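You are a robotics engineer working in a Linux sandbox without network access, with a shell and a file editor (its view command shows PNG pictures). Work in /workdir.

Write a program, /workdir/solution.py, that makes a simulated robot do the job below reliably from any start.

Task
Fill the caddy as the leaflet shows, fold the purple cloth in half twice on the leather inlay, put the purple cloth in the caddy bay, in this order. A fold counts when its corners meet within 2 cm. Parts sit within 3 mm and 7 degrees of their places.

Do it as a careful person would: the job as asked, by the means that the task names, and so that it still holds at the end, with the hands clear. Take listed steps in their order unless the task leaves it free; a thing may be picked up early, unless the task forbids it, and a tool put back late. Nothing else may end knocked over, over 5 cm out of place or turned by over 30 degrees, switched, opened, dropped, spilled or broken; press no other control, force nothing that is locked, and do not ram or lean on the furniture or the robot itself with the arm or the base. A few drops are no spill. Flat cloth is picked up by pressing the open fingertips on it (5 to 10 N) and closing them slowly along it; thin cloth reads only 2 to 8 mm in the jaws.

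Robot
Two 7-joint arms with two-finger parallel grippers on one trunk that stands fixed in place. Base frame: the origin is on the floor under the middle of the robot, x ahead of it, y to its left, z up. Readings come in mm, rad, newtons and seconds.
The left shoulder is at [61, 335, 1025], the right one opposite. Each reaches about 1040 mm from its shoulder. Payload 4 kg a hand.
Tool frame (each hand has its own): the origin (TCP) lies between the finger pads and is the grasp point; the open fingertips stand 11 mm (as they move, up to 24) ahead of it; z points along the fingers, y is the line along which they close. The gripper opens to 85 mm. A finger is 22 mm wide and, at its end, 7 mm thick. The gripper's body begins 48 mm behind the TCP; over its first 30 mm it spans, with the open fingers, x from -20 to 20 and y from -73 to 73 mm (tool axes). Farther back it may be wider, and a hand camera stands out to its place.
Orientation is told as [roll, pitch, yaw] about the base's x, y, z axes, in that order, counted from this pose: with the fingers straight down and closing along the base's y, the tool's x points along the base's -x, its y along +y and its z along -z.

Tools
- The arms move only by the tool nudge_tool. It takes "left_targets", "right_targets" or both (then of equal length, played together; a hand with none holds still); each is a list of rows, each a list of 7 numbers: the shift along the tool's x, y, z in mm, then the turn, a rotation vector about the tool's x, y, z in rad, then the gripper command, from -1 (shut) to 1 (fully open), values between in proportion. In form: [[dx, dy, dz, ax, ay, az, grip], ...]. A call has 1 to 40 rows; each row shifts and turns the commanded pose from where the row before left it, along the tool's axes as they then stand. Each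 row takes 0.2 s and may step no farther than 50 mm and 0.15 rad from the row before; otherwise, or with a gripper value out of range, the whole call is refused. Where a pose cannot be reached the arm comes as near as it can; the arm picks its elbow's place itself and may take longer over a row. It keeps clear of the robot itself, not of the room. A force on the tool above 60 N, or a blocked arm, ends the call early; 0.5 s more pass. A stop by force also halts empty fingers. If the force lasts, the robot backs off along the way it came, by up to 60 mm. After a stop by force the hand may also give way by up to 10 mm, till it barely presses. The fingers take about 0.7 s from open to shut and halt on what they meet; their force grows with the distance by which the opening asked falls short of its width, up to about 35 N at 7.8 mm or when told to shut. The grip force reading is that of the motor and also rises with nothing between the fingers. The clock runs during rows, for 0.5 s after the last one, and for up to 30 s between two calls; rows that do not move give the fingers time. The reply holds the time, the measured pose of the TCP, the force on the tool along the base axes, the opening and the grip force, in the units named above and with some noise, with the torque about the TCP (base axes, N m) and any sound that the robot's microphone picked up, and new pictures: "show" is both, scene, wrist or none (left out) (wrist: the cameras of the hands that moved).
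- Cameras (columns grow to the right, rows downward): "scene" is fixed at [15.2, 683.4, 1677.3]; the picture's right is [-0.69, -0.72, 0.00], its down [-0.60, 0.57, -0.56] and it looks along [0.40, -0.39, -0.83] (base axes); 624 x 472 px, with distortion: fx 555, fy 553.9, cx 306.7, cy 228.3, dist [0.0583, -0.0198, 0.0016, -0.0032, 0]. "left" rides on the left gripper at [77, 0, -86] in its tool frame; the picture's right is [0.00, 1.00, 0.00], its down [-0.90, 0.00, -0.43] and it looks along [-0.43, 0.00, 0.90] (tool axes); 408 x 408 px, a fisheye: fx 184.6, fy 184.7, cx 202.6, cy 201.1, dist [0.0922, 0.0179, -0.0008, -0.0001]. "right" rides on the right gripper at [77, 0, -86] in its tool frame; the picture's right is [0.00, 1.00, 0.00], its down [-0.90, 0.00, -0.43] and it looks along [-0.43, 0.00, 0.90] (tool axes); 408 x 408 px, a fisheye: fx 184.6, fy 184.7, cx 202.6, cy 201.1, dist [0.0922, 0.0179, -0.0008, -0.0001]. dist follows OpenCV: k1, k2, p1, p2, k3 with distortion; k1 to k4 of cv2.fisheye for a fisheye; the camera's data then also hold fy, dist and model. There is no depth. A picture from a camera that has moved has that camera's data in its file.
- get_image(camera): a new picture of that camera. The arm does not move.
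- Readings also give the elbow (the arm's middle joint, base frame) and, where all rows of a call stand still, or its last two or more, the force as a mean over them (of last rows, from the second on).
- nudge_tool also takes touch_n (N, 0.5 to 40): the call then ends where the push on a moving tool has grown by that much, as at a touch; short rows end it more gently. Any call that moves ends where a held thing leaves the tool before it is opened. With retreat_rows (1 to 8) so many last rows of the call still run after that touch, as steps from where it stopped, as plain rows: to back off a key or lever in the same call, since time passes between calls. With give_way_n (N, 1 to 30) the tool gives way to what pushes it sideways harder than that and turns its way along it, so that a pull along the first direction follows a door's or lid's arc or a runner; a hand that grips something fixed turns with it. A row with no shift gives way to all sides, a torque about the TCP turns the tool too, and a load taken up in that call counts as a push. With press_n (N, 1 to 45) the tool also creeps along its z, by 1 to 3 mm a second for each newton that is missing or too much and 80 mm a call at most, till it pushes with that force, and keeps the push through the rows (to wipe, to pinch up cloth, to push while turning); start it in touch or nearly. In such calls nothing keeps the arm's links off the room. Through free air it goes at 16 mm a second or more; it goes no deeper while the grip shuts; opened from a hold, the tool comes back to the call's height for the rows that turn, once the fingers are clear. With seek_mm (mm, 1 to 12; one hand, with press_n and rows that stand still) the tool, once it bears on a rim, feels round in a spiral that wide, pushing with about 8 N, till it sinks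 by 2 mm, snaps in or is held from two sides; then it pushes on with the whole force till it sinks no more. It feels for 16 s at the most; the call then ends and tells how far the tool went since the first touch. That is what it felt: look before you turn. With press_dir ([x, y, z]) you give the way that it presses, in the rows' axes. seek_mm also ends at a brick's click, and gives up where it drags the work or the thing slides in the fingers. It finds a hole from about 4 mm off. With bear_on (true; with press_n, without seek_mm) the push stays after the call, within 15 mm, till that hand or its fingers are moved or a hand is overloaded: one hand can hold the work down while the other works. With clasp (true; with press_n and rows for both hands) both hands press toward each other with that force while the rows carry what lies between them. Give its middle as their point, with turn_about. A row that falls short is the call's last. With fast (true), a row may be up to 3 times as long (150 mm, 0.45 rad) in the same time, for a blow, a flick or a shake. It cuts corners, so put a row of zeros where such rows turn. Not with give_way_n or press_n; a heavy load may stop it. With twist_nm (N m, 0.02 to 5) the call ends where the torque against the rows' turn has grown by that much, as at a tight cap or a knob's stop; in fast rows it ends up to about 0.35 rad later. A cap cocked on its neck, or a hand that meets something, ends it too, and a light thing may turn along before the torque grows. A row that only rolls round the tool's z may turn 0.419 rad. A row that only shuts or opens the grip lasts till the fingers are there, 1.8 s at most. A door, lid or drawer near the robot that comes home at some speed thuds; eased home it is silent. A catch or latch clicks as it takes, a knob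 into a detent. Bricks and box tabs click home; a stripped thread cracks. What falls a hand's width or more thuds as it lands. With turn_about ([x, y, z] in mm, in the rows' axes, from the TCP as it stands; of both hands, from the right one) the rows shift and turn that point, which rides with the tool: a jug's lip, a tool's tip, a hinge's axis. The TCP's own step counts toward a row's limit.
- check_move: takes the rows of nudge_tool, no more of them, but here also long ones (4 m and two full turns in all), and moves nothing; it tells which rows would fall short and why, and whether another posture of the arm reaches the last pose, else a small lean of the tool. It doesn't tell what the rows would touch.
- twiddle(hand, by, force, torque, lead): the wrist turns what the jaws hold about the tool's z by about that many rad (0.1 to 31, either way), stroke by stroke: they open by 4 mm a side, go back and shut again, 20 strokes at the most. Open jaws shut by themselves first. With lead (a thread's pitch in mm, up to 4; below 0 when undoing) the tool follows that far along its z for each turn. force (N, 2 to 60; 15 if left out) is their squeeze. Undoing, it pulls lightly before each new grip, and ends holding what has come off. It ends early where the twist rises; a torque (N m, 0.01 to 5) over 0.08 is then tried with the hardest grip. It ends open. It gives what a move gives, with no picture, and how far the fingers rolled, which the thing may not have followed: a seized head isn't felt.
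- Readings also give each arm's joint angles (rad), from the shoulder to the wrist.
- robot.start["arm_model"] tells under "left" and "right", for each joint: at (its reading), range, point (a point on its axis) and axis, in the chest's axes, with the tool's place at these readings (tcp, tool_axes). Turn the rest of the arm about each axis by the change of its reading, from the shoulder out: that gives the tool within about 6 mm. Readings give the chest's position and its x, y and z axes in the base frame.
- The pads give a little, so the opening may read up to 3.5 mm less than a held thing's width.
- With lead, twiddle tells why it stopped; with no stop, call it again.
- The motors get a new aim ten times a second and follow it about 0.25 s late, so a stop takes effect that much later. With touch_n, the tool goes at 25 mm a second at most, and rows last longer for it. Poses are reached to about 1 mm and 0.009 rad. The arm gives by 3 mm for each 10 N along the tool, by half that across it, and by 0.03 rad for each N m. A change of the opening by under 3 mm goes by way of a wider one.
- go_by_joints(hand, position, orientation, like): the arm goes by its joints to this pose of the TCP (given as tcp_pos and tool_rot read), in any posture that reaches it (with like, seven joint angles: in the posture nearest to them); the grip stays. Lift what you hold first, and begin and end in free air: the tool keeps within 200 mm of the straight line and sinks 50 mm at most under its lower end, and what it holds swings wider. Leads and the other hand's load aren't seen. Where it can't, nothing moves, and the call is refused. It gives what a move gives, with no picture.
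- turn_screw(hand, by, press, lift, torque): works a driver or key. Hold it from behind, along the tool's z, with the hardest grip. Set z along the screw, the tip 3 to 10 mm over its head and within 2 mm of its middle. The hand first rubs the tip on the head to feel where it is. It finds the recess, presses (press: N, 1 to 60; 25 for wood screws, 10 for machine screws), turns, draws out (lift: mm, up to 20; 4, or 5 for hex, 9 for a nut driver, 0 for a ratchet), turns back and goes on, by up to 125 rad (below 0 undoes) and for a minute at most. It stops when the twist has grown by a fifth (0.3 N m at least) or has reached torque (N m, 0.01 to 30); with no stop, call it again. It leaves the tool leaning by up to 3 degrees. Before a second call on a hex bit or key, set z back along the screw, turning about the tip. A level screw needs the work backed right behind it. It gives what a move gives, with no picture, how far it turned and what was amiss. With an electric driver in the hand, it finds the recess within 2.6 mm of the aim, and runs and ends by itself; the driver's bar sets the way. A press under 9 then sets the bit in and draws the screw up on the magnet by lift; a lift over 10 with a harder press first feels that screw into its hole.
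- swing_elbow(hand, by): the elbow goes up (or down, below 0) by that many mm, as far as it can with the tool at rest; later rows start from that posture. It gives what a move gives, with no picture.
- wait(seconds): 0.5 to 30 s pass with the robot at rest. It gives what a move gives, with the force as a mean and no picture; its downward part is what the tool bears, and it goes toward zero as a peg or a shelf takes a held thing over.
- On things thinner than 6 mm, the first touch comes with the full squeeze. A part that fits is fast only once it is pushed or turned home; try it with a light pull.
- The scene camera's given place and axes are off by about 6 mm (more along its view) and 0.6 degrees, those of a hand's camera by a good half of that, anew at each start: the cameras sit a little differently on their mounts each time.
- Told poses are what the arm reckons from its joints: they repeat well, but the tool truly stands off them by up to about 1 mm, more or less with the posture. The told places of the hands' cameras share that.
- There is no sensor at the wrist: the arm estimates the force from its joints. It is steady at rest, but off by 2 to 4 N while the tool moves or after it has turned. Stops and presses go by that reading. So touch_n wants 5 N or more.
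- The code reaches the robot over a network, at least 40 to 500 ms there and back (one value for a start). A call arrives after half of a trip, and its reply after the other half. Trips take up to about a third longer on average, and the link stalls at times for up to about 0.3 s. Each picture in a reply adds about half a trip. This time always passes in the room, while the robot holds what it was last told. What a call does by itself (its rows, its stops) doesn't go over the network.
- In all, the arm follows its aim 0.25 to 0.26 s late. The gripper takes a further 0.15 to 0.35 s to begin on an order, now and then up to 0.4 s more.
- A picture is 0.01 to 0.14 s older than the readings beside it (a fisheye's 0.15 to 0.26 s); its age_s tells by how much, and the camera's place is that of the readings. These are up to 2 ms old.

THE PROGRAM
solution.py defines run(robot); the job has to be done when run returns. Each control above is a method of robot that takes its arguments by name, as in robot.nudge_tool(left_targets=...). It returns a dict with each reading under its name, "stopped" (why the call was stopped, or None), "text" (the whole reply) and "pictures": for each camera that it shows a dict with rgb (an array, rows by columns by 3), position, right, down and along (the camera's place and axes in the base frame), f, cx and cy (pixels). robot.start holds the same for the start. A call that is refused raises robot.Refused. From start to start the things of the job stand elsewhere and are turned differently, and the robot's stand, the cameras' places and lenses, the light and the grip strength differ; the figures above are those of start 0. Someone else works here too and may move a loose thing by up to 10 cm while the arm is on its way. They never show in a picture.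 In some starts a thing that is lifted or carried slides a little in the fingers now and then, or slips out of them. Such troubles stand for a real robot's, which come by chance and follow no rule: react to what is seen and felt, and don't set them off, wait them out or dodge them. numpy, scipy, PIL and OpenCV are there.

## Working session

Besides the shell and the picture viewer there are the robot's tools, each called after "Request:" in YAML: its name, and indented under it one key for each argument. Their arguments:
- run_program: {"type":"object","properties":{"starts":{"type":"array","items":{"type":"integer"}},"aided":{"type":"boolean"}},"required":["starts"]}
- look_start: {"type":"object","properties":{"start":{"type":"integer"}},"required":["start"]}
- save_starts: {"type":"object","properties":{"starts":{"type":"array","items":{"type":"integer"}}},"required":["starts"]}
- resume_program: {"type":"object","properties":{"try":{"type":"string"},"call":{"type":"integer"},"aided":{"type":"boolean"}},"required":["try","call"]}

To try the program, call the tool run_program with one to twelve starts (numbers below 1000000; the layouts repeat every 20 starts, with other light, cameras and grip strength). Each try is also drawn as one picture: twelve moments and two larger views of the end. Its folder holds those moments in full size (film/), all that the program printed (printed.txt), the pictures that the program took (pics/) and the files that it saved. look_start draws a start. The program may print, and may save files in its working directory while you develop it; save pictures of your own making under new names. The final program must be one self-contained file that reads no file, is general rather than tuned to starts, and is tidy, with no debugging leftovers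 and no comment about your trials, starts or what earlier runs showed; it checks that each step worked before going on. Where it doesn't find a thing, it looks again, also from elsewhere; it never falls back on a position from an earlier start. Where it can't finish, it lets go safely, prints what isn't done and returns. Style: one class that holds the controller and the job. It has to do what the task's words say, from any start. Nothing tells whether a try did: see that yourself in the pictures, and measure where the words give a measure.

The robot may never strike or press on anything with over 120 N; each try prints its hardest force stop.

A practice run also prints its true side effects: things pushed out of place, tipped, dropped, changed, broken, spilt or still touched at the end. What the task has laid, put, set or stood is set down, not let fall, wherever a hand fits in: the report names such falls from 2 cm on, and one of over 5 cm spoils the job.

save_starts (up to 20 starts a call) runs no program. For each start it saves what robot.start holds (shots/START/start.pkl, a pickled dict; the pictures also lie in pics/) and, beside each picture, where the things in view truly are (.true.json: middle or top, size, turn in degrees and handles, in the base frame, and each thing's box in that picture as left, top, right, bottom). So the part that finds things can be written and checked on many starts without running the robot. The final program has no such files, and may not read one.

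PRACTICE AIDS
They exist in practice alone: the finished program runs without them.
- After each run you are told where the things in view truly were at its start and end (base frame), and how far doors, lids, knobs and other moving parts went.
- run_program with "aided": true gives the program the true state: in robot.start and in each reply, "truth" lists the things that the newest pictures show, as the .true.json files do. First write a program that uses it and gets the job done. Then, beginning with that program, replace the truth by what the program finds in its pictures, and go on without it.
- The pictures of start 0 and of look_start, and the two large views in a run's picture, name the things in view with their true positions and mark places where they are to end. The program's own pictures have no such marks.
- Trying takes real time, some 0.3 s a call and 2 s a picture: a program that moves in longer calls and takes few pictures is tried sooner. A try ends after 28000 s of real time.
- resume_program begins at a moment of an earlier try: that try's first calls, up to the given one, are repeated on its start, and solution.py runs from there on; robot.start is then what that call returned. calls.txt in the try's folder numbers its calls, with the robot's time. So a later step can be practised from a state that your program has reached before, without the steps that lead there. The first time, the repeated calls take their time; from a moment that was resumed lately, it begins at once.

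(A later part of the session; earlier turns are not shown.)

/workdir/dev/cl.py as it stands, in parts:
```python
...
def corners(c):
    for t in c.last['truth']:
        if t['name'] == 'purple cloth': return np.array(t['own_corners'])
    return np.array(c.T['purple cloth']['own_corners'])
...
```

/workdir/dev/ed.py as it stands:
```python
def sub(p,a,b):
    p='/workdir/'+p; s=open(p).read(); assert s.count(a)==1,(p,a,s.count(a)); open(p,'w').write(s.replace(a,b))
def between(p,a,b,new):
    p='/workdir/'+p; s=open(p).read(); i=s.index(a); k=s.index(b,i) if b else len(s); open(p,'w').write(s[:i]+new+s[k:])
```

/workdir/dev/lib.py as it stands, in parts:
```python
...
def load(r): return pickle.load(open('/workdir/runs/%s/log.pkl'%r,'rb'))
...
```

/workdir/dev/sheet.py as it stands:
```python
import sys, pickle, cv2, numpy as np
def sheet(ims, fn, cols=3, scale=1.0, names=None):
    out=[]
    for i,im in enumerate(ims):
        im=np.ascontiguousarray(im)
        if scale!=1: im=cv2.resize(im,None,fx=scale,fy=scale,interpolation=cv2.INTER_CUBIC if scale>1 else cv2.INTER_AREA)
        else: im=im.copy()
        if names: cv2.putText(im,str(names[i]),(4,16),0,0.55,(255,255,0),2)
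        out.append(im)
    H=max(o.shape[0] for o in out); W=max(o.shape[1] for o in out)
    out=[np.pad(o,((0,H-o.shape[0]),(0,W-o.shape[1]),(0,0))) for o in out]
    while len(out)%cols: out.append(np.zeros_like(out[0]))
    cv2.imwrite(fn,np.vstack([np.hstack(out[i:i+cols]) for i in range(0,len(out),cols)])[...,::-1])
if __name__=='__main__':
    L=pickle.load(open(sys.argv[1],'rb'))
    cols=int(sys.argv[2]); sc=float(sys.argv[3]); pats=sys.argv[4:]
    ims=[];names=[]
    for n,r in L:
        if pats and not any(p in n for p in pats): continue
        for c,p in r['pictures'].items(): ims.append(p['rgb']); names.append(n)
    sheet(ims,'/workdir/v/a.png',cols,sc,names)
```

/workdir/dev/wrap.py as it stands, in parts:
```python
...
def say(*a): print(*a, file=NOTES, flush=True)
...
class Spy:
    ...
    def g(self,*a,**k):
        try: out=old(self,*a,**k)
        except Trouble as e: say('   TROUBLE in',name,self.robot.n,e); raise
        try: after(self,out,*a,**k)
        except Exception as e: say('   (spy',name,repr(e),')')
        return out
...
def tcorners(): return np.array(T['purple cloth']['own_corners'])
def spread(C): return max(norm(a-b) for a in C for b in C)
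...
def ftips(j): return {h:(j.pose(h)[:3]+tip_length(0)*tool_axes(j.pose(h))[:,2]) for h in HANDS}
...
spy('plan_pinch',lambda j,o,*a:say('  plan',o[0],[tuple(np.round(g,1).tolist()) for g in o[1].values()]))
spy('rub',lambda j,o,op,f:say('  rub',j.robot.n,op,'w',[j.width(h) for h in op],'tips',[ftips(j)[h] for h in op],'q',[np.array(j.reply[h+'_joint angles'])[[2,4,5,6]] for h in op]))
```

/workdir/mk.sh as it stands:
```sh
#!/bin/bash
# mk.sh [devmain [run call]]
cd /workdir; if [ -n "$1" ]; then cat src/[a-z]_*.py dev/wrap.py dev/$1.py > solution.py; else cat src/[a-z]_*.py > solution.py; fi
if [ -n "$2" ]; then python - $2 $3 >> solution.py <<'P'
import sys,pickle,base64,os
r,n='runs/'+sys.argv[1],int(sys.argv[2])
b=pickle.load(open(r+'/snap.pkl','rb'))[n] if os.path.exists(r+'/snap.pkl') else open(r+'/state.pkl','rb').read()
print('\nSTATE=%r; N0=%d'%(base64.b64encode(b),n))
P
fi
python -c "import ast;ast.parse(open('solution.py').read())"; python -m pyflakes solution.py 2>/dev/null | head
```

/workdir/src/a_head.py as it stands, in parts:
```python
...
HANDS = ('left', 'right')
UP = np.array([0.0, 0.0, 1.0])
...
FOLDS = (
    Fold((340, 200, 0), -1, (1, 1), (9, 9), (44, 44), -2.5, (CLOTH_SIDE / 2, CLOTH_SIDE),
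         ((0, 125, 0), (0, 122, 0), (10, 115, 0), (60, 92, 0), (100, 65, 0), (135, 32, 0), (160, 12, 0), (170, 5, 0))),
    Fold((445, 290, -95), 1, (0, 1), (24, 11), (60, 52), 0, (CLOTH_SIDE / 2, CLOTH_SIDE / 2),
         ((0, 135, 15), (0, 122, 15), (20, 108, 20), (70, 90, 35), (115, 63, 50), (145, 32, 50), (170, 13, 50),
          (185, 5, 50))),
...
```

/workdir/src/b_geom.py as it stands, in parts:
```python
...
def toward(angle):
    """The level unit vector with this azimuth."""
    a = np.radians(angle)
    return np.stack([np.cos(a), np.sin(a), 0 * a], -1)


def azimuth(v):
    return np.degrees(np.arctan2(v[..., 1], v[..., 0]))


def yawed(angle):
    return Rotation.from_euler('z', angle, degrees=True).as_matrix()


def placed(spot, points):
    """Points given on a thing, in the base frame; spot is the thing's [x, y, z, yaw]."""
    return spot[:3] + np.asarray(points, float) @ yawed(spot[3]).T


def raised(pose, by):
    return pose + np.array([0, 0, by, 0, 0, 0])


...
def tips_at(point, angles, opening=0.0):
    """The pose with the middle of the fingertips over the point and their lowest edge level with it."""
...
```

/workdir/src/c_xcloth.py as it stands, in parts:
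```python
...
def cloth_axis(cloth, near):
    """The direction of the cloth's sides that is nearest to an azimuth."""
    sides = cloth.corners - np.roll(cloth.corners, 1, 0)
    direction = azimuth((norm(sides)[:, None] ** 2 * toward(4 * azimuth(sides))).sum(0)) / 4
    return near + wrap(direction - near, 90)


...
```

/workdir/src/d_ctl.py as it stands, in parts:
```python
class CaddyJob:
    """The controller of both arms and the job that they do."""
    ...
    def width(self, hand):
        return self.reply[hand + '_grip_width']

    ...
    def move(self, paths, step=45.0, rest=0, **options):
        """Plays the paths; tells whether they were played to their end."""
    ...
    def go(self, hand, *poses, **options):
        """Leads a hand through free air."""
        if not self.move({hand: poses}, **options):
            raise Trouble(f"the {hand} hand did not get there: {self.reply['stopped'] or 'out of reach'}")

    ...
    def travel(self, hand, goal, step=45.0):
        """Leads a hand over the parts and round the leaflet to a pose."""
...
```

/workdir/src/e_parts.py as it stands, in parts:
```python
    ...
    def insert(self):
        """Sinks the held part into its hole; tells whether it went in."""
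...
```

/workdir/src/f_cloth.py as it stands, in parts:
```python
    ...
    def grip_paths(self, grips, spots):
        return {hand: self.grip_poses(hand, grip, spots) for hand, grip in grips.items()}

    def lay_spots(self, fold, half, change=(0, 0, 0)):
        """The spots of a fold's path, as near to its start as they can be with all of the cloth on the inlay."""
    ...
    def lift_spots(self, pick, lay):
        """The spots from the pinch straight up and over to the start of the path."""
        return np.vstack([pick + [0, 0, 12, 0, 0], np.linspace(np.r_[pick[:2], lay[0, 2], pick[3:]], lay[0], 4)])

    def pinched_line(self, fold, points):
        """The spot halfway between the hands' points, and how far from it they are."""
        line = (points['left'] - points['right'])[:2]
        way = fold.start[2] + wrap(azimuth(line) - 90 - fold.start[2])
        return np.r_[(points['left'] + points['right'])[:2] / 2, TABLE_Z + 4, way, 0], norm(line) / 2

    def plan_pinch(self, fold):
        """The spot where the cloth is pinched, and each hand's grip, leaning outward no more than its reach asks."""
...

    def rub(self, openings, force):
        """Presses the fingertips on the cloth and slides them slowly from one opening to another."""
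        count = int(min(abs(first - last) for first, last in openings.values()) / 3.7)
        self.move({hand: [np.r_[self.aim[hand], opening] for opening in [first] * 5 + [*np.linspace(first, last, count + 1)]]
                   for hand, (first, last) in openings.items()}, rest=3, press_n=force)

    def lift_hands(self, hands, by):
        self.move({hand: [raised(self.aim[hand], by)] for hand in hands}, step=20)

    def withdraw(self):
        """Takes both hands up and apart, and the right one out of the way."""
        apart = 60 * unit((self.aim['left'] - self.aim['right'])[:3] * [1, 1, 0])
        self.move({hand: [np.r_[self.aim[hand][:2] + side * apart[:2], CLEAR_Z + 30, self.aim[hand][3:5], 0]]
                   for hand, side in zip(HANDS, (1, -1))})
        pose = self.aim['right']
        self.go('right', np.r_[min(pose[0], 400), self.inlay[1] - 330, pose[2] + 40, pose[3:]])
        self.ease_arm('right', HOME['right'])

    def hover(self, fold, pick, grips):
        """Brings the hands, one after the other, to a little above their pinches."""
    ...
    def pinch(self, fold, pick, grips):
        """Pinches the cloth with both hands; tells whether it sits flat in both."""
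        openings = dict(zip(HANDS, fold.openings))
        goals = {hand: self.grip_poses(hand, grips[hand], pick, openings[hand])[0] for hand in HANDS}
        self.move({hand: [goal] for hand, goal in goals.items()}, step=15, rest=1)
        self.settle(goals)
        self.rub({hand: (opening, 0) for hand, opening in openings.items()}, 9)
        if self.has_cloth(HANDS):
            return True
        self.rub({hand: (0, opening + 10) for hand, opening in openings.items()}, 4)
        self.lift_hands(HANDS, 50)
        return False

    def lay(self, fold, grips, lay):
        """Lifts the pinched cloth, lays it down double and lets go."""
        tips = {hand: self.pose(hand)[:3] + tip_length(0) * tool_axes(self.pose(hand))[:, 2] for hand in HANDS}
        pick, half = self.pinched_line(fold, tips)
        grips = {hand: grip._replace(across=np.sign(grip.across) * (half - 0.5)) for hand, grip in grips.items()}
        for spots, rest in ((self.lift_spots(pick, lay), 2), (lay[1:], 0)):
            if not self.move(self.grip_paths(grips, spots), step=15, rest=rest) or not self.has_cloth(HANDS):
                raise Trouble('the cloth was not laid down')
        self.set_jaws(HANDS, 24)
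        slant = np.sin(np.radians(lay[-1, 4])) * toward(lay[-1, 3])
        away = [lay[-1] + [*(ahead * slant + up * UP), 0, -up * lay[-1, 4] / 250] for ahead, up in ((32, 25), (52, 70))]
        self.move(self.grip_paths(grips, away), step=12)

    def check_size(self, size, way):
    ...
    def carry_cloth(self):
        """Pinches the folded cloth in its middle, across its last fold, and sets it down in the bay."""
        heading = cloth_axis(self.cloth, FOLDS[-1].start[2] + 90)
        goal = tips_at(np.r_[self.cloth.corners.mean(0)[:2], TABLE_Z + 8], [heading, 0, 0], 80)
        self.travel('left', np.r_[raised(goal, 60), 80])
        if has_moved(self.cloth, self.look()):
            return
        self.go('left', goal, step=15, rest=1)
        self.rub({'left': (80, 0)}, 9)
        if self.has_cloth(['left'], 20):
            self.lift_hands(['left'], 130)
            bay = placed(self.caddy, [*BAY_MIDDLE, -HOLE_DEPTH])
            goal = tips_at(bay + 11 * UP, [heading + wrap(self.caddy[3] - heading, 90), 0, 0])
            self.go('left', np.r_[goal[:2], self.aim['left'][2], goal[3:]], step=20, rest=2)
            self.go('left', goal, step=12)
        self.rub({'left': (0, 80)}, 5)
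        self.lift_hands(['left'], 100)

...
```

```bash
cd /workdir; cat > dev/cn.sh <<'P'
#!/bin/bash
# cloth notes of a run number
for R in /workdir/runs/$1_*; do echo "== $R"; grep -E "TROUBLE|STOP|MOVED|SOUND|set down|^cloth|true \[|plan|  lay|rub|Error|^end" $R/notes.txt | sed -e 's/array//g; s/ q \[.*//; s/seen \[\[.*area/area/' | cut -c1-200; done
P
chmod +x dev/cn.sh; dev/cn.sh 040
```

```text
== /workdir/runs/040_start152
cloth 169 area 60253.0 size [255.8 253.3] 
      true [[315, 236, 741], [295, -12, 741], [546, -36, 741], [566, 213, 742]] pairs [248.8 249.8 252.1 252.1 352.2 356.9]
  plan [427.8  96.5 744.   -5.4   0. ] [(115.8, -1.0, 10.0), (-115.8, -1.0, 10.0)]
  lay 174 [340.  175.5 866.   -8.    0. ] [508.3 151.9 746.   -8.    0. ]
  rub 180 {'left': (44, 0), 'right': (44, 0)} w [2.5, 4.0] tips [([440.4, 209.8, 742.4]), ([417.4, -16.4, 743. ])]
cloth 190 area 29745.0 size [128.4 254.5] 
      true [[416, 296, 742], [383, 48, 741], [386, 47, 741], [424, 293, 741]] pairs [  3.2   8.6 248.4 248.9 250.2 250.8]
cloth 192 area 30266.0 size [129.1 257.2] 
      true [[416, 296, 742], [383, 48, 741], [386, 47, 741], [424, 293, 741]] pairs [  3.2   8.6 248.4 248.9 250.2 250.8]
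  plan [452.7 165.4 744.  -97.6   0. ] [(44.7, 1.0, 10.0), (-44.7, 1.0, 10.0)]
  lay 198 [445. 290. 876. -95.  15.] [428.9 105.7 746.  -95.   50. ]
  rub 204 {'left': (60, 0), 'right': (52, 0)} w [10.8, 3.2] tips [([497.5, 160.3, 743.1]), ([411.3, 172.5, 743. ])]
  rub 205 {'left': (0, 70), 'right': (0, 62)} w [70.9, 61.9] tips [([495.2, 160. , 734.8]), ([410.2, 171.6, 737.1])]
cloth 211 area 29293.0 size [131.  247.8] 
      true [[417, 286, 742], [389, 38, 742], [389, 40, 741], [424, 284, 741]] pairs [  2.2   7.3 246.5 247.6 248.5 249.6]
  plan [454.  156.7 744.  -96.4   0. ] [(44.2, 1.0, 10.0), (-44.2, 1.0, 10.0)]
  lay 216 [445. 290. 876. -95.  15.] [428.9 105.7 746.  -95.   50. ]
  rub 222 {'left': (60, 0), 'right': (52, 0)} w [11.2, 3.6] tips [([499. , 152.1, 742.6]), ([412.8, 161.8, 743.2])]
  rub 223 {'left': (0, 70), 'right': (0, 62)} w [70.9, 62.3] tips [([496.4, 152.3, 735.1]), ([411.5, 161. , 737.5])]
cloth 229 area 28953.5 size [131.4 246.7] 
      true [[418, 282, 742], [391, 34, 741], [390, 39, 741], [426, 279, 741]] pairs [  5.1   8.6 242.7 244.6 247.5 249.5]
  plan [454.5 152.4 744.  -96.1   0. ] [(43.5, 1.0, 10.0), (-43.5, 1.0, 10.0)]
  lay 234 [445. 290. 876. -95.  15.] [428.9 105.7 746.  -95.   50. ]
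  rub 240 {'left': (60, 0), 'right': (52, 0)} w [2.9, 3.6] tips [([497.9, 148.1, 742.5]), ([414.7, 156.2, 743.4])]
cloth 250 area 15373.0 size [128.8 130.9] 
      true [[392, 213, 744], [395, 205, 741], [406, 217, 741], [402, 213, 742]] pairs [ 5.7  9.1 10.2 10.7 14.9 16.3]
  rub 256 {'left': (80, 0)} w [10.8] tips [([444.7, 143.2, 742.9])]
  rub 260 {'left': (0, 80)} w [81.4] tips [([357.3, 422.1, 736. ])]
cloth 265 area 10824.0 size [126.4 119.4] 
      true [[298, 442, 746], [370, 333, 745], [339, 437, 746], [313, 436, 746]] pairs [ 16.2  26.   41.3 108.5 117.7 130.6]
  rub 271 {'left': (80, 0)} w [13.3] tips [([357.1, 394.6, 747.8])]
  rub 275 {'left': (0, 80)} w [81.7] tips [([362.3, 420. , 734.3])]
cloth 278 area 8401.5 size [130.9  93.6] 
      true [[309, 445, 746], [369, 366, 745], [335, 424, 746], [322, 437, 746]] pairs [15.3 18.4 33.4 67.2 85.2 99.2]
end 279 660.1 elbow 428.0 142
== /workdir/runs/040_start153
cloth 165 area 61556.0 size [258.3 256. ] 
      true [[444, 259, 741], [439, 10, 741], [692, 3, 741], [696, 252, 742]] pairs [249.  249.1 252.1 253.1 353.  356.4]
  plan [565.5 126.8 744.   -1.3   0. ] [(117.0, -1.0, 10.0), (-117.0, -1.0, 10.0)]
  lay 170 [409.1 171.3 866.   -8.    0. ] [577.4 147.7 746.   -8.    0. ]
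  rub 173 {'left': (44, 0), 'right': (44, 0)} w [2.0, 2.0] tips [([569.4, 241.6, 742.9]), ([564.4,  11.7, 742.9])]
cloth 182 area 30552.0 size [130.7 257.2] 
      true [[484, 292, 742], [452, 45, 741], [455, 43, 741], [493, 289, 741]] pairs [  3.6   9.5 247.4 248.9 249.1 250.7]
cloth 184 area 31042.5 size [131.8 259.5] 
      true [[484, 292, 742], [452, 45, 741], [455, 43, 741], [493, 289, 741]] pairs [  3.6   9.5 247.4 248.9 249.1 250.7]
  plan [521.3 161.2 744.  -97.1   0. ] [(45.6, 1.0, 10.0), (-45.6, 1.0, 10.0)]
  lay 189 [473.2 290.  876.  -95.   15. ] [457.1 105.7 746.  -95.   50. ]
   STOP 193 395.2 nudge_tool stopped in row 10 (left hand): the held thing left the tool; the commanded pose is now the measured one [571.9, 154.8, 764.6]
  rub 193 {'left': (60, 0), 'right': (52, 0)} w [46.4, 35.2] tips [([568. , 155.2, 740.8]), ([479.1, 168.2, 741.3])]
  rub 194 {'left': (0, 70), 'right': (0, 62)} w [70.9, 62.0] tips [([567.1, 155.3, 734.8]), ([480.4, 167.7, 736.3])]
cloth 201 area 30176.0 size [130.1 254.2] 
      true [[489, 287, 742], [459, 41, 742], [460, 43, 741], [497, 286, 741]] pairs [  2.4   8.1 245.7 245.8 247.8 247.9]
  plan [527.7 157.8 744.  -96.6   0. ] [(44.2, 1.0, 10.0), (-44.2, 1.0, 10.0)]
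  lay 207 [471.8 290.  876.  -95.   15. ] [455.7 105.7 746.  -95.   50. ]
  rub 213 {'left': (60, 0), 'right': (52, 0)} w [2.3, 3.6] tips [([572.1, 153.2, 743.1]), ([487.4, 163.4, 742.8])]
cloth 223 area 15738.5 size [131.2 132.1] 
      true [[404, 205, 743], [405, 205, 741], [407, 211, 742], [424, 212, 742]] pairs [ 2.2  6.4  6.8 17.  20.3 21.2]
  rub 229 {'left': (80, 0)} w [11.6] tips [([470.2, 142.9, 743.4])]
  rub 233 {'left': (0, 80)} w [80.3] tips [([511.7, 421.8, 735.3])]
cloth 236 area 14116.0 size [132.9 126.1] 
      true [[453, 480, 755], [438, 370, 747], [438, 371, 746], [494, 474, 746]] pairs [  1.4  42.4 110.4 111.3 117.2 118.1]
end 237 536.6 elbow 475.0 44
== /workdir/runs/040_start155
   MOVED 51 133.3 caddy [565.0, 570.0, 754.0] [564.0, 575.0, 754.0] -90.0 -89.0 tilt 0 tcp [688.4, 637.3, 799.5]
   TROUBLE in grasp 85 the polish bottle is not in the fingers
   STOP 176 387.4 nudge_tool stopped in row 2 (left hand): the held thing left the tool; the commanded pose is now the measured one [734.0, 171.9, 889.0]
   TROUBLE in insert 176 the left hand did not get there: stopped in row 2 (left hand): the held thing left the tool; the commanded pose is now the measured one
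      set down 228 [689.1 276.2 869.6  84.7  59.9   0.1]
cloth 254 area 61001.5 size [257.1 255.2] 
      true [[443, 409, 741], [439, 160, 741], [692, 153, 741], [696, 402, 742]] pairs [249.  249.  253.1 253.1 353.  357.1]
  plan [565.  277.2 744.   -1.5   0. ] [(116.5, -1.0, 10.0), (-116.5, -1.0, 10.0)]
  lay 260 [390.  233.5 866.    0.    0. ] [560.  233.5 746.    0.    0. ]
  rub 264 {'left': (44, 0), 'right': (44, 0)} w [2.8, 2.4] tips [([570.4, 392.4, 742.5]), ([564. , 164.5, 742.9])]
cloth 274 area 30260.0 size [129.3 255. ] 
      true [[448, 365, 742], [449, 115, 741], [452, 114, 741], [459, 363, 741]] pairs [  3.2  11.2 248.2 249.1 250.  251. ]
cloth 276 area 30804.0 size [130.2 258. ] 
      true [[448, 365, 742], [449, 115, 741], [452, 114, 741], [459, 363, 741]] pairs [  3.2  11.2 248.2 249.1 250.  251. ]
  plan [502.6 240.1 744.  -89.7   0. ] [(45.3, 1.0, 10.0), (-45.3, 1.0, 15.0)]
  lay 282 [472.9 306.9 876.  -95.   15. ] [456.7 122.6 746.  -95.   50. ]
  rub 288 {'left': (60, 0), 'right': (52, 0)} w [8.8, 4.0] tips [([548.3, 241.2, 743.1]), ([461.5, 240.8, 743.3])]
  rub 289 {'left': (0, 70), 'right': (0, 62)} w [70.4, 62.0] tips [([545.7, 240.6, 735.2]), ([459.6, 239.5, 738. ])]
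cloth 296 area 28682.0 size [134.4 245.4] 
      true [[464, 359, 742], [453, 112, 742], [456, 113, 741], [472, 355, 741]] pairs [  3.3   9.  242.5 243.7 246.1 247.2]
  plan [505.9 233.8 744.  -92.4   0. ] [(44.1, 1.0, 10.0), (-44.1, 1.0, 15.0)]
  lay 302 [471.7 306.8 876.  -95.   15. ] [455.6 122.5 746.  -95.   50. ]
  rub 306 {'left': (60, 0), 'right': (52, 0)} w [2.4, 2.8] tips [([550.3, 232.7, 742.7]), ([467. , 236. , 744.1])]
cloth 316 area 15675.0 size [131.2 132.1] 
      true [[422, 222, 743], [420, 224, 741], [423, 230, 742], [447, 229, 743]] pairs [ 3.5  6.8  8.1 24.  26.  27.5]
  rub 322 {'left': (80, 0)} w [11.2] tips [([472.8, 154.4, 742.6])]
  rub 326 {'left': (0, 80)} w [80.8] tips [([510.6, 574.8, 736. ])]
cloth 331 area 13869.5 size [131.8 127.8] 
      true [[455, 613, 746], [447, 488, 746], [457, 482, 746], [508, 607, 746]] pairs [ 11.7  53.3 125.3 131.  133.7 135. ]
  rub 337 {'left': (80, 0)} w [4.4] tips [([515.2, 541.6, 746.8])]
  rub 341 {'left': (0, 80)} w [80.4] tips [([510.8, 579.2, 734.8])]
cloth 344 area 12747.5 size [134.2 114.4] 
      true [[447, 638, 746], [448, 536, 746], [458, 520, 746], [500, 631, 746]] pairs [ 18.9  53.5 102.  108.3 118.5 118.7]
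end 345 816.3 elbow 355.9 203
== /workdir/runs/040_start159
cloth 175 area 60154.5 size [257.3 253.2] 
      true [[263, 223, 741], [341, -14, 741], [581, 62, 741], [504, 298, 742]] pairs [248.2 249.5 251.7 252.4 352.  356.4]
  plan [419.3 137.  744.   17.2   0. ] [(115.8, -1.0, 10.0), (-115.8, -1.0, 10.0)]
  lay 181 [340. 200. 866.   0.   0.] [510. 200. 746.   0.   0.]
  rub 187 {'left': (44, 0), 'right': (44, 0)} w [2.1, 2.1] tips [([385.8, 246.7, 742.4]), ([454.7,  29.3, 742.7])]
cloth 198 area 29691.0 size [128.3 256.8] 
      true [[398, 329, 742], [402, 80, 741], [417, 75, 741], [405, 324, 741]] pairs [  8.7  15.8 244.  249.  249.3 254.7]
cloth 200 area 30134.5 size [128.5 258.7] 
      true [[398, 329, 742], [402, 80, 741], [417, 75, 741], [405, 324, 741]] pairs [  8.7  15.8 244.  249.  249.3 254.7]
  plan [454.7 205.7 744.  -89.    0. ] [(44.6, 1.0, 10.0), (-44.6, 1.0, 10.0)]
  lay 206 [445. 290. 876. -95.  15.] [428.9 105.7 746.  -95.   50. ]
  rub 212 {'left': (60, 0), 'right': (52, 0)} w [2.7, 2.3] tips [([499.9, 207. , 743.3]), ([414. , 208.1, 742.8])]
cloth 221 area 16288.0 size [130.4 134.8] 
      true [[379, 208, 744], [383, 208, 741], [382, 223, 741], [389, 203, 743]] pairs [ 5.   8.1 11.2 15.  15.6 21.3]
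  rub 227 {'left': (80, 0)} w [5.2] tips [([442.7, 149.5, 742.5])]
  rub 231 {'left': (0, 80)} w [84.4] tips [([356.9, 471.9, 733.5])]
   STOP 232 489.6 nudge_tool stopped in row 3 (left hand): the held thing left the tool; the commanded pose is now the measured one [357.7, 471.2, 779.3]
cloth 235 area 12404.0 size [133.9 114.9] 
      true [[297, 501, 748], [298, 517, 746], [293, 518, 747], [304, 494, 748]] pairs [ 5.2  9.9 16.2 17.5 23.9 26.4]
end 236 494.4 elbow 320.9 44
```

```bash
cd /workdir; cat >> dev/wrap.py <<'P'
def peek(j,tag,m,way,hands=('left',)):
    j.move({h:[j.aim[h]] for h in hands},show='wrist'); C=tcorners()
    say('  ',tag,'w',[j.width(h) for h in hands],((C-np.r_[m[:2],740])@yawed(way)).round().astype(int).tolist(),'spread %.0f'%spread(C))
P
cat > dev/m6.py <<'P'
CaddyJob.rub=RUB0
def main(j):
    m=j.cloth.corners.mean(0); way=cloth_axis(j.cloth,-95)
    for turn,ahead,left,force in ((0,25,0,9),(0,0,0,9),(90,0,0,9),(90,0,0,15)):
        say('trial',turn,ahead,left,force)
        goal=tips_at(np.r_[placed(np.r_[m,way],[ahead,left,0])[:2],748],[way+180-turn if turn else way,0,0],80)
        j.travel('left',np.r_[raised(goal,60),80]); j.go('left',goal,step=15,rest=1)
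        j.rub({'left':(80,0)},force); peek(j,'pinch',m,way)
        if j.width('left')>7:
            j.rub({'left':(0,24)},force); j.rub({'left':(24,0)},force); peek(j,'again',m,way)
        j.lift_hands(['left'],25); peek(j,'lift ',m,way); j.lift_hands(['left'],-18)
        j.rub({'left':(0,80)},5); j.lift_hands(['left'],80); peek(j,'after',m,way)
P
sed -i "s/^spy('rub'/RUB0=CaddyJob.rub\nspy('rub'/" dev/wrap.py; ./mk.sh m6 040_start153 223
```

```text
(no output)
```

Request:
resume_program:
  try: "040_start153"
  call: 223
  aided: true

```text
start 153: the program ran to its end; ended at 623 s after 50 calls; force stops 0; side effects: none; picture: runs/041_start153/film.png
truly, at the start (base frame, mm): silver dip jar middle [680.0, -125.0, 769.0], turned -64.0 degrees; polish bottle middle [631.0, 55.0, 781.0], turned 125.0 degrees; rinse bottle middle [483.0, -107.0, 781.0], turned -26.0 degrees; rouge stick middle [540.0, 14.0, 770.0], turned -177.0 degrees; swab tube middle [478.0, -269.0, 772.0], turned -116.0 degrees; wax stick middle [524.0, -43.0, 770.0], turned -87.0 degrees; dusting brush middle [588.0, -163.0, 780.0], turned 57.0 degrees; purple cloth middle [572.0, 129.0, 740.0], its own corners [[444.0, 259.0, 741.0], [439.0, 10.0, 741.0], [692.0, 3.0, 741.0], [696.0, 252.0, 742.0]], 100% lying open; leather inlay top [570.0, 130.0, 740.0], turned -90.0 degrees; caddy bay top [508.0, 420.0, 745.0], turned -90.0 degrees; caddy middle [565.0, 420.0, 754.0], turned -90.0 degrees; grey goods tray middle [565.0, -145.0, 745.0], turned -90.0 degrees; silver care set leaflet middle [897.0, 182.0, 873.0], turned -75.0 degrees
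truly, at the end (base frame, mm): silver dip jar middle [689.0, 481.0, 770.0], turned -29.0 degrees; polish bottle middle [692.0, 417.0, 785.0], turned 68.0 degrees; rinse bottle middle [691.0, 358.0, 782.0], turned -37.0 degrees; rouge stick middle [630.0, 486.0, 774.0], turned 127.0 degrees; swab tube middle [631.0, 439.0, 777.0], turned -141.0 degrees; wax stick middle [631.0, 393.0, 775.0], turned -56.0 degrees; dusting brush middle [630.0, 350.0, 781.0], turned 26.0 degrees; purple cloth middle [439.0, 138.0, 745.0], its own corners [[397.0, 199.0, 744.0], [376.0, 193.0, 741.0], [378.0, 202.0, 742.0], [404.0, 203.0, 742.0]], 27% lying open; leather inlay top [570.0, 130.0, 740.0], turned -90.0 degrees; caddy bay top [508.0, 420.0, 745.0], turned -90.0 degrees; caddy middle [565.0, 420.0, 754.0], turned -90.0 degrees; grey goods tray middle [565.0, -145.0, 745.0], turned -90.0 degrees; silver care set leaflet middle [897.0, 182.0, 873.0], turned -75.0 degrees
```

```bash
cd /workdir; R=$(ls -d runs/* | tail -1); cat $R/notes.txt | cut -c1-290; python dev/sheet.py $R/log.pkl 5 0.7
```

```text
trial 0 25 0 9
   pinch w [4.8] [[-35, -48, 8], [-54, -38, 1], [-60, -40, 2], [-58, -24, 3]] spread 34
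   lift  w [4.0] [[-37, -48, 24], [-56, -33, 1], [-61, -34, 2], [-59, -17, 5]] spread 43
   STOP 232 522.5 nudge_tool stopped in row 3 (left hand): the held thing left the tool; the commanded pose is now the measured one [467.2, 119.2, 774.0]
   after w [80.0] [[-53, -72, 4], [-58, -73, 1], [-62, -73, 2], [-63, -57, 3]] spread 19
trial 0 0 0 9
   pinch w [11.6] [[-52, -36, 4], [-54, -46, 1], [-59, -48, 2], [-58, -31, 3]] spread 17
   again w [12.0] [[-54, -36, 4], [-54, -48, 1], [-58, -50, 2], [-58, -33, 3]] spread 17
   lift  w [11.6] [[-57, -25, 3], [-58, -38, 1], [-63, -38, 2], [-60, -21, 4]] spread 17
   after w [80.0] [[-58, -69, 5], [-57, -80, 1], [-62, -82, 2], [-60, -64, 3]] spread 18
trial 90 0 0 9
   pinch w [4.8] [[-46, -64, 3], [-44, -88, 1], [-54, -83, 2], [-51, -56, 2]] spread 33
   lift  w [4.4] [[-33, -67, 5], [-43, -88, 1], [-49, -81, 1], [-39, -60, 2]] spread 28
   after w [80.0] [[-54, -70, 4], [-53, -92, 1], [-64, -85, 2], [-61, -63, 3]] spread 31
trial 90 0 0 15
   pinch w [12.0] [[-49, -55, 3], [-54, -75, 1], [-61, -66, 1], [-51, -45, 1]] spread 30
   again w [11.6] [[-50, -54, 3], [-54, -75, 1], [-63, -65, 1], [-52, -44, 1]] spread 31
   lift  w [10.8] [[-40, -64, 4], [-50, -83, 1], [-57, -76, 1], [-45, -52, 2]] spread 31
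   after w [80.0] [[-52, -72, 4], [-45, -93, 1], [-54, -91, 2], [-56, -65, 2]] spread 30
end 273 622.7 elbow 203.0 234
```

View /workdir/v/a.png

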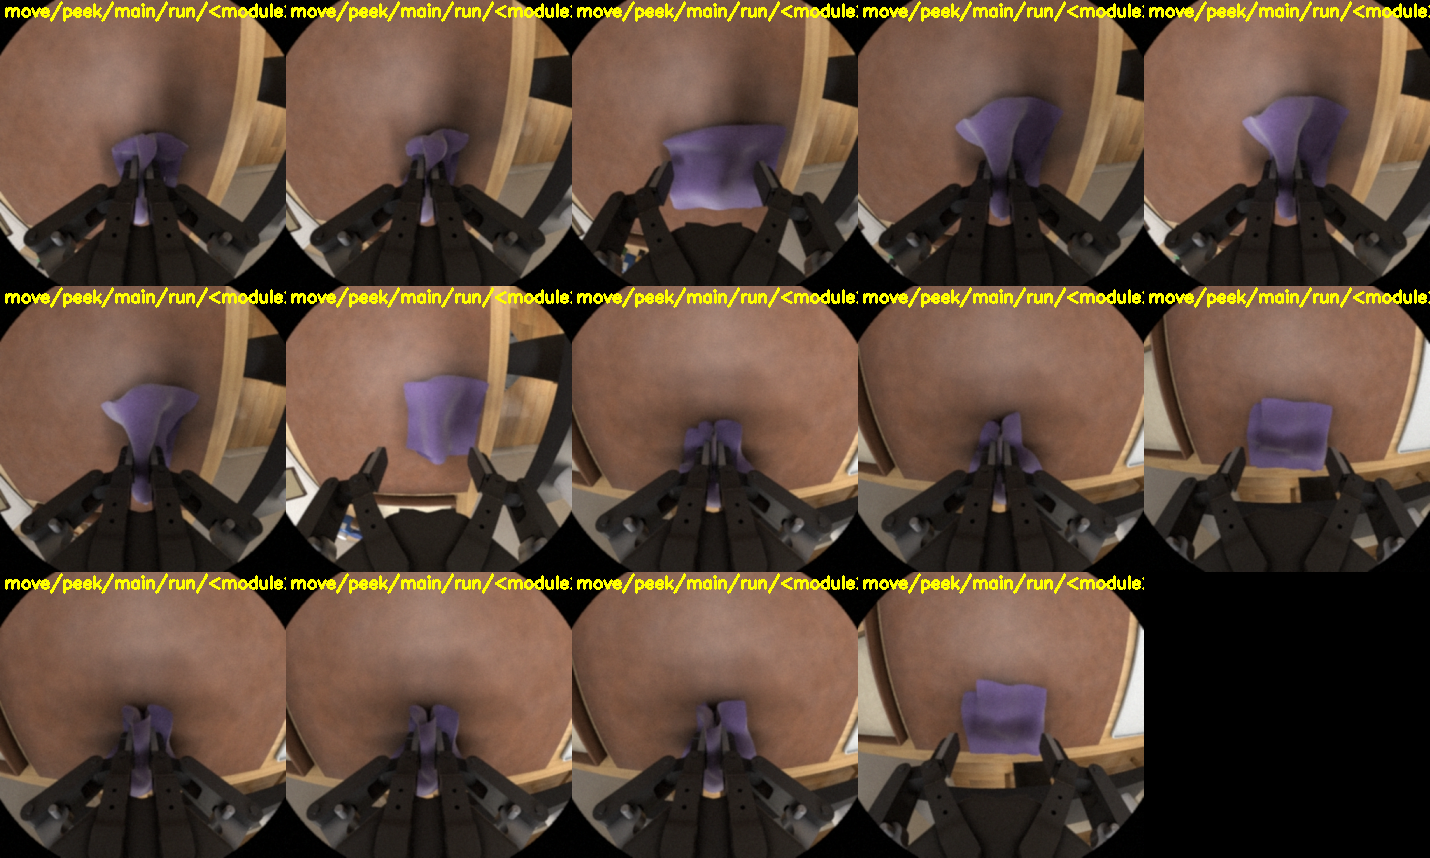

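```bash
cd /workdir; ls runs | tail -3; ls runs/040_start153/film; tail -22 runs/040_start153/calls.txt; python dev/sheet.py runs/040_start153/log.pkl 5 0.7 cloth
```

```text
040_start155
040_start159
041_start153
00_0s.png
01_23s.png
02_46s.png
03_78s.png
04_101s.png
05_128s.png
06_172s.png
07_216s.png
08_273s.png
09_346s.png
10_436s.png
11_537s.png
216 467.3 s nudge_tool
217 469.7 s nudge_tool
218 473.0 s nudge_tool
219 474.9 s nudge_tool
220 480.9 s nudge_tool
221 494.6 s go_by_joints
222 496.6 s nudge_tool
223 497.5 s nudge_tool
224 500.2 s nudge_tool
225 501.0 s nudge_tool
226 503.9 s nudge_tool
227 504.7 s nudge_tool
228 506.4 s nudge_tool
229 515.2 s nudge_tool
230 517.4 s nudge_tool
231 521.4 s nudge_tool
232 524.0 s nudge_tool
233 531.8 s nudge_tool
234 533.6 s nudge_tool
235 534.8 s nudge_tool
236 535.6 s nudge_tool
237 536.6 s nudge_tool
```

View /workdir/v/a.png

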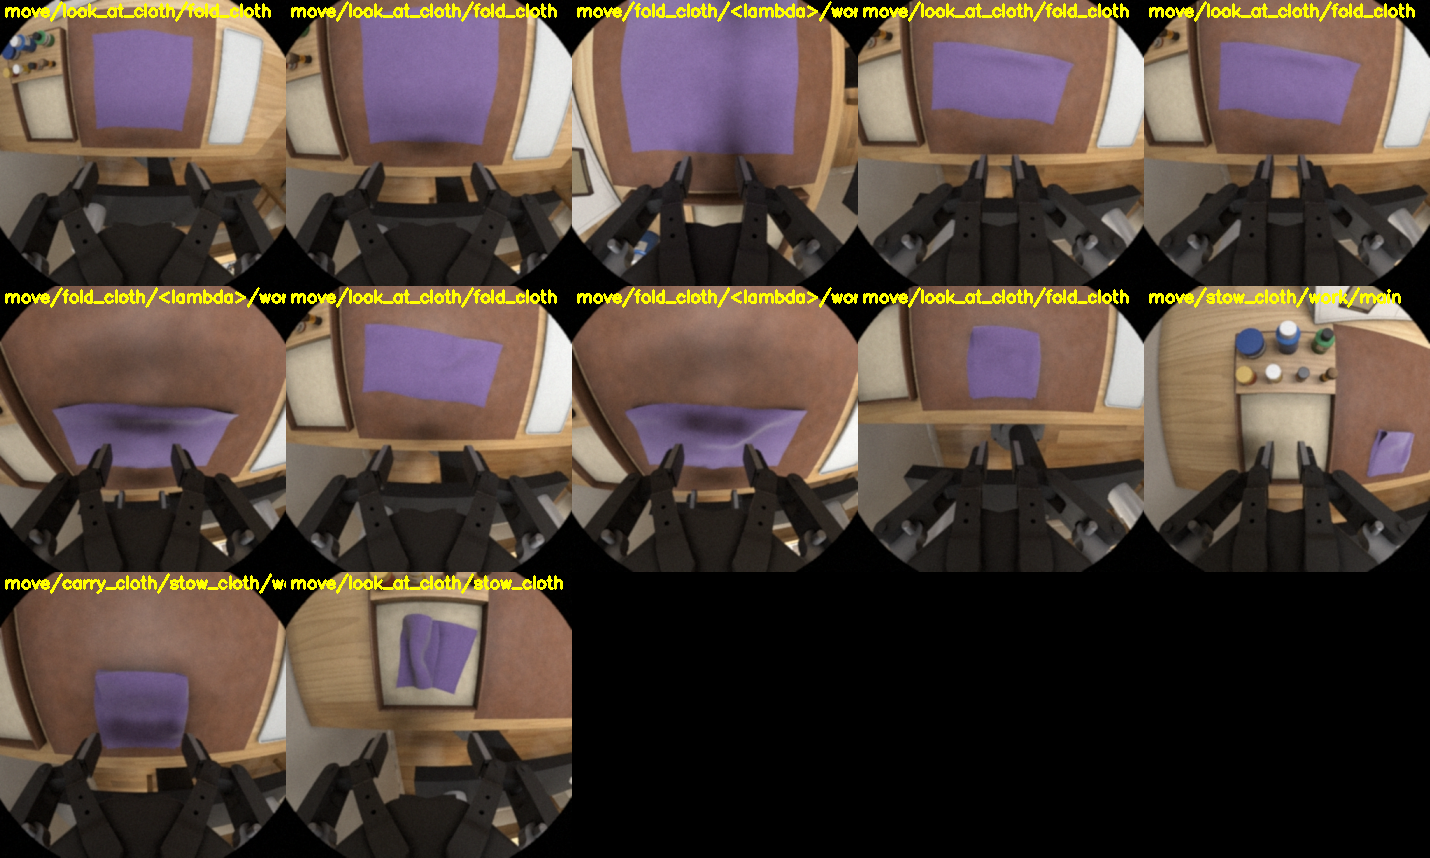

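```bash
cd /workdir/dev; python - <<'P'
from ed import *
between('src/f_cloth.py',"    def rub(","    def withdraw(",'''    def rub(self, openings, force):
        """Presses the fingertips on the cloth and slides them slowly to these openings."""
        for _ in range(3):
            count = max(1, int(min(abs(self.opening[hand] - last) for hand, last in openings.items()) / 3.7))
            shares = np.r_[np.zeros(5), np.linspace(0, 1, count + 1)]
            paths = {hand: [np.r_[self.aim[hand], self.opening[hand] * (1 - share) + last * share] for share in shares]
                     for hand, last in openings.items()}
            if self.move(paths, rest=3, press_n=force):
                return
            self.opening.update({hand: self.width(hand) for hand in openings})

    def leave(self, goals, step=20):
        """Takes open hands off the cloth, also where a call ends early because the cloth has left the fingers."""
        return any(self.move({hand: [goal] for hand, goal in goals.items()}, step=step) for _ in range(3))

    def lift_hands(self, hands, by):
        self.leave({hand: raised(self.aim[hand], by) for hand in hands})

''')
sub('src/f_cloth.py',"self.rub({hand: (opening, 0) for hand, opening in openings.items()}, 9)","self.rub(dict.fromkeys(HANDS, 0), 9)")
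sub('src/f_cloth.py',"self.rub({hand: (0, opening + 10) for hand, opening in openings.items()}, 4)","self.rub({hand: opening + 10 for hand, opening in openings.items()}, 4)")
sub('src/f_cloth.py',"self.rub({'left': (80, 0)}, 9)","self.rub({'left': 0}, 9)")
sub('src/f_cloth.py',"self.rub({'left': (0, 80)}, 5)","self.rub({'left': 80}, 5)")
sub('src/f_cloth.py',"""        away = [lay[-1] + [*(ahead * slant + up * UP), 0, -up * lay[-1, 4] / 250] for ahead, up in ((32, 25), (52, 70))]
        self.move(self.grip_paths(grips, away), step=12)
""","""        for ahead, up in ((32, 25), (52, 70)):
            spot = lay[-1] + [*(ahead * slant + up * UP), 0, -up * lay[-1, 4] / 250]
            self.leave({hand: poses[0] for hand, poses in self.grip_paths(grips, spot).items()}, step=12)
""")
open('/workdir/dev/m7.py','w').write('''def pk(j,tag,pic=False):
    j.move({h:[j.aim[h]] for h in (HANDS if pic else ['left'])},show='wrist'); C=tcorners()[[0,3,2,1]]; t=ftips(j)
    way=azimuth(t['left']-t['right'])-90; D=(C-t['right'])@yawed(way)
    say('  ',tag,'w',j.width('left'),j.width('right'),'along',D[:,0].round().astype(int),'across',D[:,1].round().astype(int),'spread %.0f'%spread(C),'F %.0f'%((np.subtract(j.reply['right_contact_force'],j.reply['left_contact_force'])@toward(way+90))/2))
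def main(j):
    fold=FOLDS[1]
    pick,grips=j.plan_pinch(fold); j.hover(fold,pick,grips); lay=j.lay_spots(fold,abs(grips['left'].across))
    say(j.pinch(fold,pick,grips)); pk(j,'pinch',1)
    pick,half=j.pinched_line(fold,ftips(j))
    G=lambda d:{h:g._replace(across=np.sign(g.across)*(half+d)) for h,g in grips.items()}
    j.move(j.grip_paths(G(-0.5),j.lift_spots(pick,lay)),step=15,rest=2)
    for d,step in ((-0.5,15),(1,15),(2.5,15),(2.5,40),(2.5,7),(4,15)):
        j.move(j.grip_paths(G(d),lay[:1]),rest=3); pk(j,'hang %.1f'%d,1)
        j.move(j.grip_paths(G(d),lay[1:]),step=step); pk(j,'          laid %d'%step)
        j.move(j.grip_paths(G(d),[lay[4]+[0,0,45,0,-20],lay[0]]),step=30)
''')
P
cd ..; ./mk.sh m7 040_start153 184
```

```text
(no output)
```

Request:
resume_program:
  try: "040_start153"
  call: 184
  aided: true

```text
start 153: the program ran to its end; ended at 489 s after 43 calls; force stops 0; side effects: none; picture: runs/042_start153/film.png
truly, at the start (base frame, mm): silver dip jar middle [680.0, -125.0, 769.0], turned -64.0 degrees; polish bottle middle [631.0, 55.0, 781.0], turned 125.0 degrees; rinse bottle middle [483.0, -107.0, 781.0], turned -26.0 degrees; rouge stick middle [540.0, 14.0, 770.0], turned -177.0 degrees; swab tube middle [478.0, -269.0, 772.0], turned -116.0 degrees; wax stick middle [524.0, -43.0, 770.0], turned -87.0 degrees; dusting brush middle [588.0, -163.0, 780.0], turned 57.0 degrees; purple cloth middle [572.0, 129.0, 740.0], its own corners [[444.0, 259.0, 741.0], [439.0, 10.0, 741.0], [692.0, 3.0, 741.0], [696.0, 252.0, 742.0]], 100% lying open; leather inlay top [570.0, 130.0, 740.0], turned -90.0 degrees; caddy bay top [508.0, 420.0, 745.0], turned -90.0 degrees; caddy middle [565.0, 420.0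, 754.0], turned -90.0 degrees; grey goods tray middle [565.0, -145.0, 745.0], turned -90.0 degrees; silver care set leaflet middle [897.0, 182.0, 873.0], turned -75.0 degrees
truly, at the end (base frame, mm): silver dip jar middle [689.0, 481.0, 770.0], turned -29.0 degrees; polish bottle middle [692.0, 417.0, 785.0], turned 68.0 degrees; rinse bottle middle [691.0, 358.0, 782.0], turned -37.0 degrees; rouge stick middle [630.0, 486.0, 774.0], turned 127.0 degrees; swab tube middle [631.0, 439.0, 777.0], turned -141.0 degrees; wax stick middle [631.0, 393.0, 775.0], turned -56.0 degrees; dusting brush middle [630.0, 350.0, 781.0], turned 26.0 degrees; purple cloth middle [525.0, 39.0, 742.0], its own corners [[467.0, 162.0, 742.0], [461.0, -76.0, 741.0], [461.0, -75.0, 741.0], [474.0, 158.0, 741.0]], 50% lying open; leather inlay top [570.0, 130.0, 740.0], turned -90.0 degrees; caddy bay top [508.0, 420.0, 745.0], turned -90.0 degrees; caddy middle [565.0, 420.0, 754.0], turned -90.0 degrees; silver care set leaflet middle [897.0, 182.0, 873.0], turned -75.0 degrees
```

```bash
cd /workdir; R=$(ls -d runs/* | tail -1); cat $R/notes.txt | cut -c1-200; python - $R <<'P'
import sys,pickle; sys.path.insert(0,'dev'); from sheet import sheet
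L=pickle.load(open(sys.argv[1]+'/log.pkl','rb'))
ims=[p['rgb'][90:290,104:304] for n,r in L if len(r['pictures'])==2 for p in r['pictures'].values()]
sheet(ims,'v/a.png',6,1.1)
P
```

```text
  plan [521.3 161.2 744.  -97.1   0. ] [(45.6, 1.0, 10.0), (-45.6, 1.0, 10.0)]
  rub 193 {'left': 0, 'right': 0} w [9.6, 11.6] tips [array([567.8, 155.3, 743.4]), array([479.6, 168.1, 742.6])] q [array([ 0.1, -0.1,  1.1, -0.1]), array([ 0.2, -0. ,  0.9,  2.1])]
  rub 194 {'left': 70, 'right': 62} w [70.5, 62.8] tips [array([565.1, 155.5, 735.2]), array([477.5, 166.7, 736.7])] q [array([ 0.1, -0.1,  1.1, -0.1]), array([ 0.2, -0. ,  0.9,  2.1])]
False
   pinch w 69.9 62.4 along [-114 -109  128  129] across [-10  -4 -10 -10] spread 243 F 1
   hang -0.5 w 69.9 62.4 along [  8  14 250 251] across [53 58 44 44] spread 243 F -0
             laid 15 w 69.5 61.6 along [-163 -158   84   86] across [44 50 52 53] spread 249 F 1
   hang 1.0 w 69.9 62.4 along [ 20  24 267 268] across [52 59 53 53] spread 248 F 0
             laid 15 w 69.5 61.6 along [-141 -136  106  108] across [42 49 56 56] spread 249 F -1
   hang 2.5 w 69.9 62.4 along [ 42  47 289 290] across [51 57 52 52] spread 248 F 1
             laid 15 w 69.2 61.6 along [-119 -115  126  128] across [44 52 61 62] spread 247 F 1
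   hang 2.5 w 69.9 62.4 along [ 63  67 309 310] across [51 57 57 57] spread 248 F 1
             laid 40 w 69.5 61.6 along [-100  -95  146  147] across [46 53 66 66] spread 248 F 1
   hang 2.5 w 69.9 62.4 along [ 83  87 329 331] across [53 60 58 58] spread 249 F 0
             laid 7 w 69.5 61.6 along [-73 -70 169 171] across [47 55 72 72] spread 245 F -0
   hang 4.0 w 69.9 62.4 along [108 112 353 355] across [53 60 64 64] spread 247 F 0
             laid 15 w 69.5 61.2 along [-51 -48 181 183] across [50 56 79 79] spread 235 F 1
end 227 489.3 elbow 163.10000000000002 218
```

View /workdir/v/a.png

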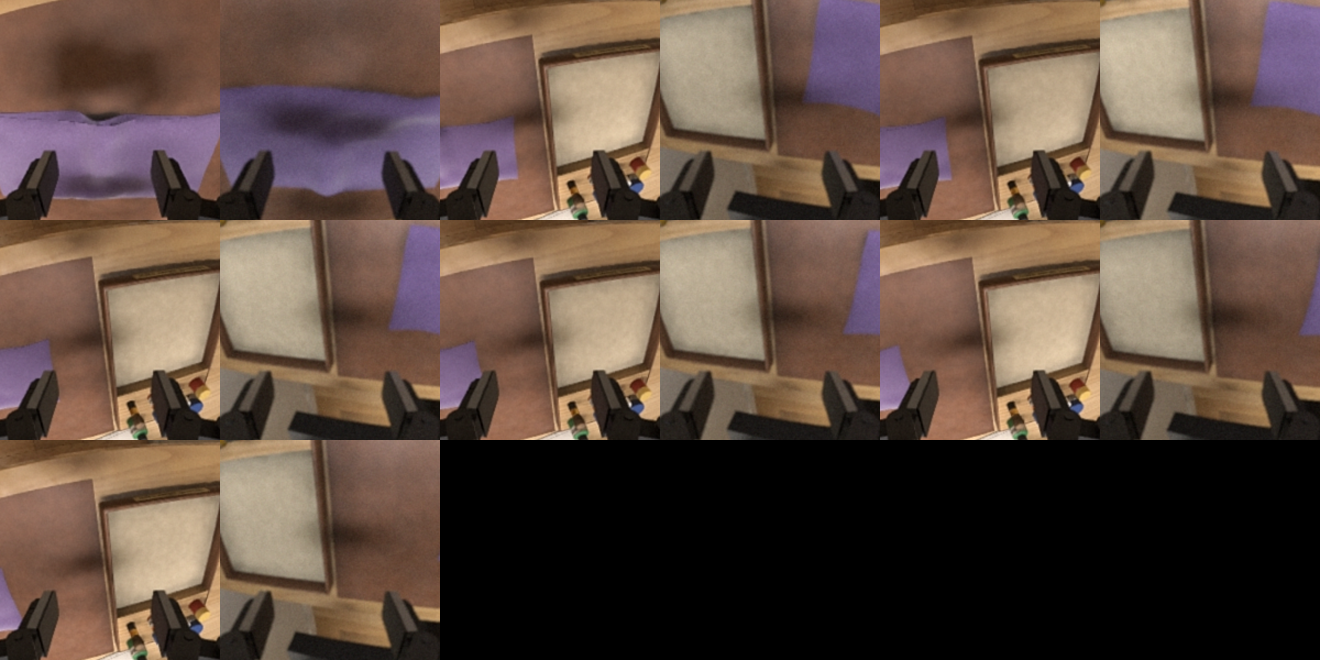

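```bash
cd /workdir; cut -c1-170 runs/025_start0/notes.txt | grep -v flat | head -24; python - <<'P'
s=open('dev/m7.py').read()
s=s.replace("    fold=FOLDS[1]\n","    fold=FOLDS[1]._replace(openings=(50,50),insets=(18,11))\n")
s=s.replace("    say(j.pinch(fold,pick,grips)); pk(j,'pinch',1)\n","""    j.has_cloth=lambda hands:j.width('right')<8
    for k in range(3):
        if j.pinch(fold,pick,grips): break
        j.move({'left':[j.aim['left']]},show='wrist'); C=tcorners(); d=(C.mean(0)-pick[:3])@toward(pick[3]); pick[:2]+=(d*toward(pick[3]))[:2]; say('shift',d)
    else: return
    del j.has_cloth
    pk(j,'pinch',1)
""").replace("j.has_cloth=lambda hands:j.width('right')<8","CaddyJob.has_cloth=lambda j,hands:j.width('right')<8").replace("    del j.has_cloth\n","")
open('dev/m7.py','w').write(s)
P
./mk.sh m7 040_start153 184
```

```text
0 W52 n9 10/95 +0 pinch w 3.1 2.4 off 1.2 -0.2 along [ 100  -99 -100   98] across [-19 -22 -22 -14]
                       lift w 2.9 1.9 off 0.0 0.1 along [ 93 -92 -94  94] across [-20 -15 -14 -16]
1 W52 n9 10/95 +0 pinch w 2.4 2.4 off 3.0 0.7 along [100 -96 -98  94] across [-13 -15 -18 -11]
                       lift w 2.4 2.4 off 1.1 0.3 along [ 99 -96 -99  93] across [ 0 -3 -3  1]
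2 W44 n9 10/95 +0 pinch w 3.1 3.6 off 4.2 0.4 along [ 102  -95 -111   85] across [-12 -24 -19 -11]
                       lift w 3.1 3.6 off 1.2 0.9 along [  95  -86 -101   79] across [-11 -20 -20  -9]
3 W58 n9 10/95 +0 pinch w 2.9 2.9 off 1.8 0.8 along [102 -72 -91  77] across [ -8 -25 -18  -9]
                       lift w 2.9 2.9 off 0.8 0.2 along [ 92 -59 -84  66] across [ -9 -25 -15 -10]
4 W52 n6 10/95 +0 pinch w 9.6 2.4 off 1.0 -0.2 along [ 107  -65 -106   87] across [  5 -31 -14  -2]
                       lift w 9.6 2.4 off 0.4 -0.6 along [102 -55 -94  85] across [ 11 -32 -16   5]
5 W52 n9 10/85 +0 pinch w 4.0 3.1 off 1.7 -0.7 along [ 106  -68 -105   84] across [-15 -31  -6 -17]
                       lift w 3.1 2.9 off 0.9 -0.3 along [ 98 -52 -89  79] across [-15 -31  -8 -14]
6 W52 n9 18/95 +0 pinch w 2.9 10.8 off 1.1 -1.5 along [ 108  -63 -100   84] across [-23 -43 -16 -22]
                       lift w 2.9 10.3 off 0.1 -0.2 along [104 -52 -90  82] across [-22 -40 -14 -21]
7 W52 n13 10/95 +0 pinch w 9.2 2.4 off 1.4 -0.3 along [ 114  -72 -105   89] across [-12 -31  -6 -13]
                       lift w 9.2 2.4 off 0.6 -0.7 along [104 -61 -93  88] across [-14 -32  -5 -12]
```

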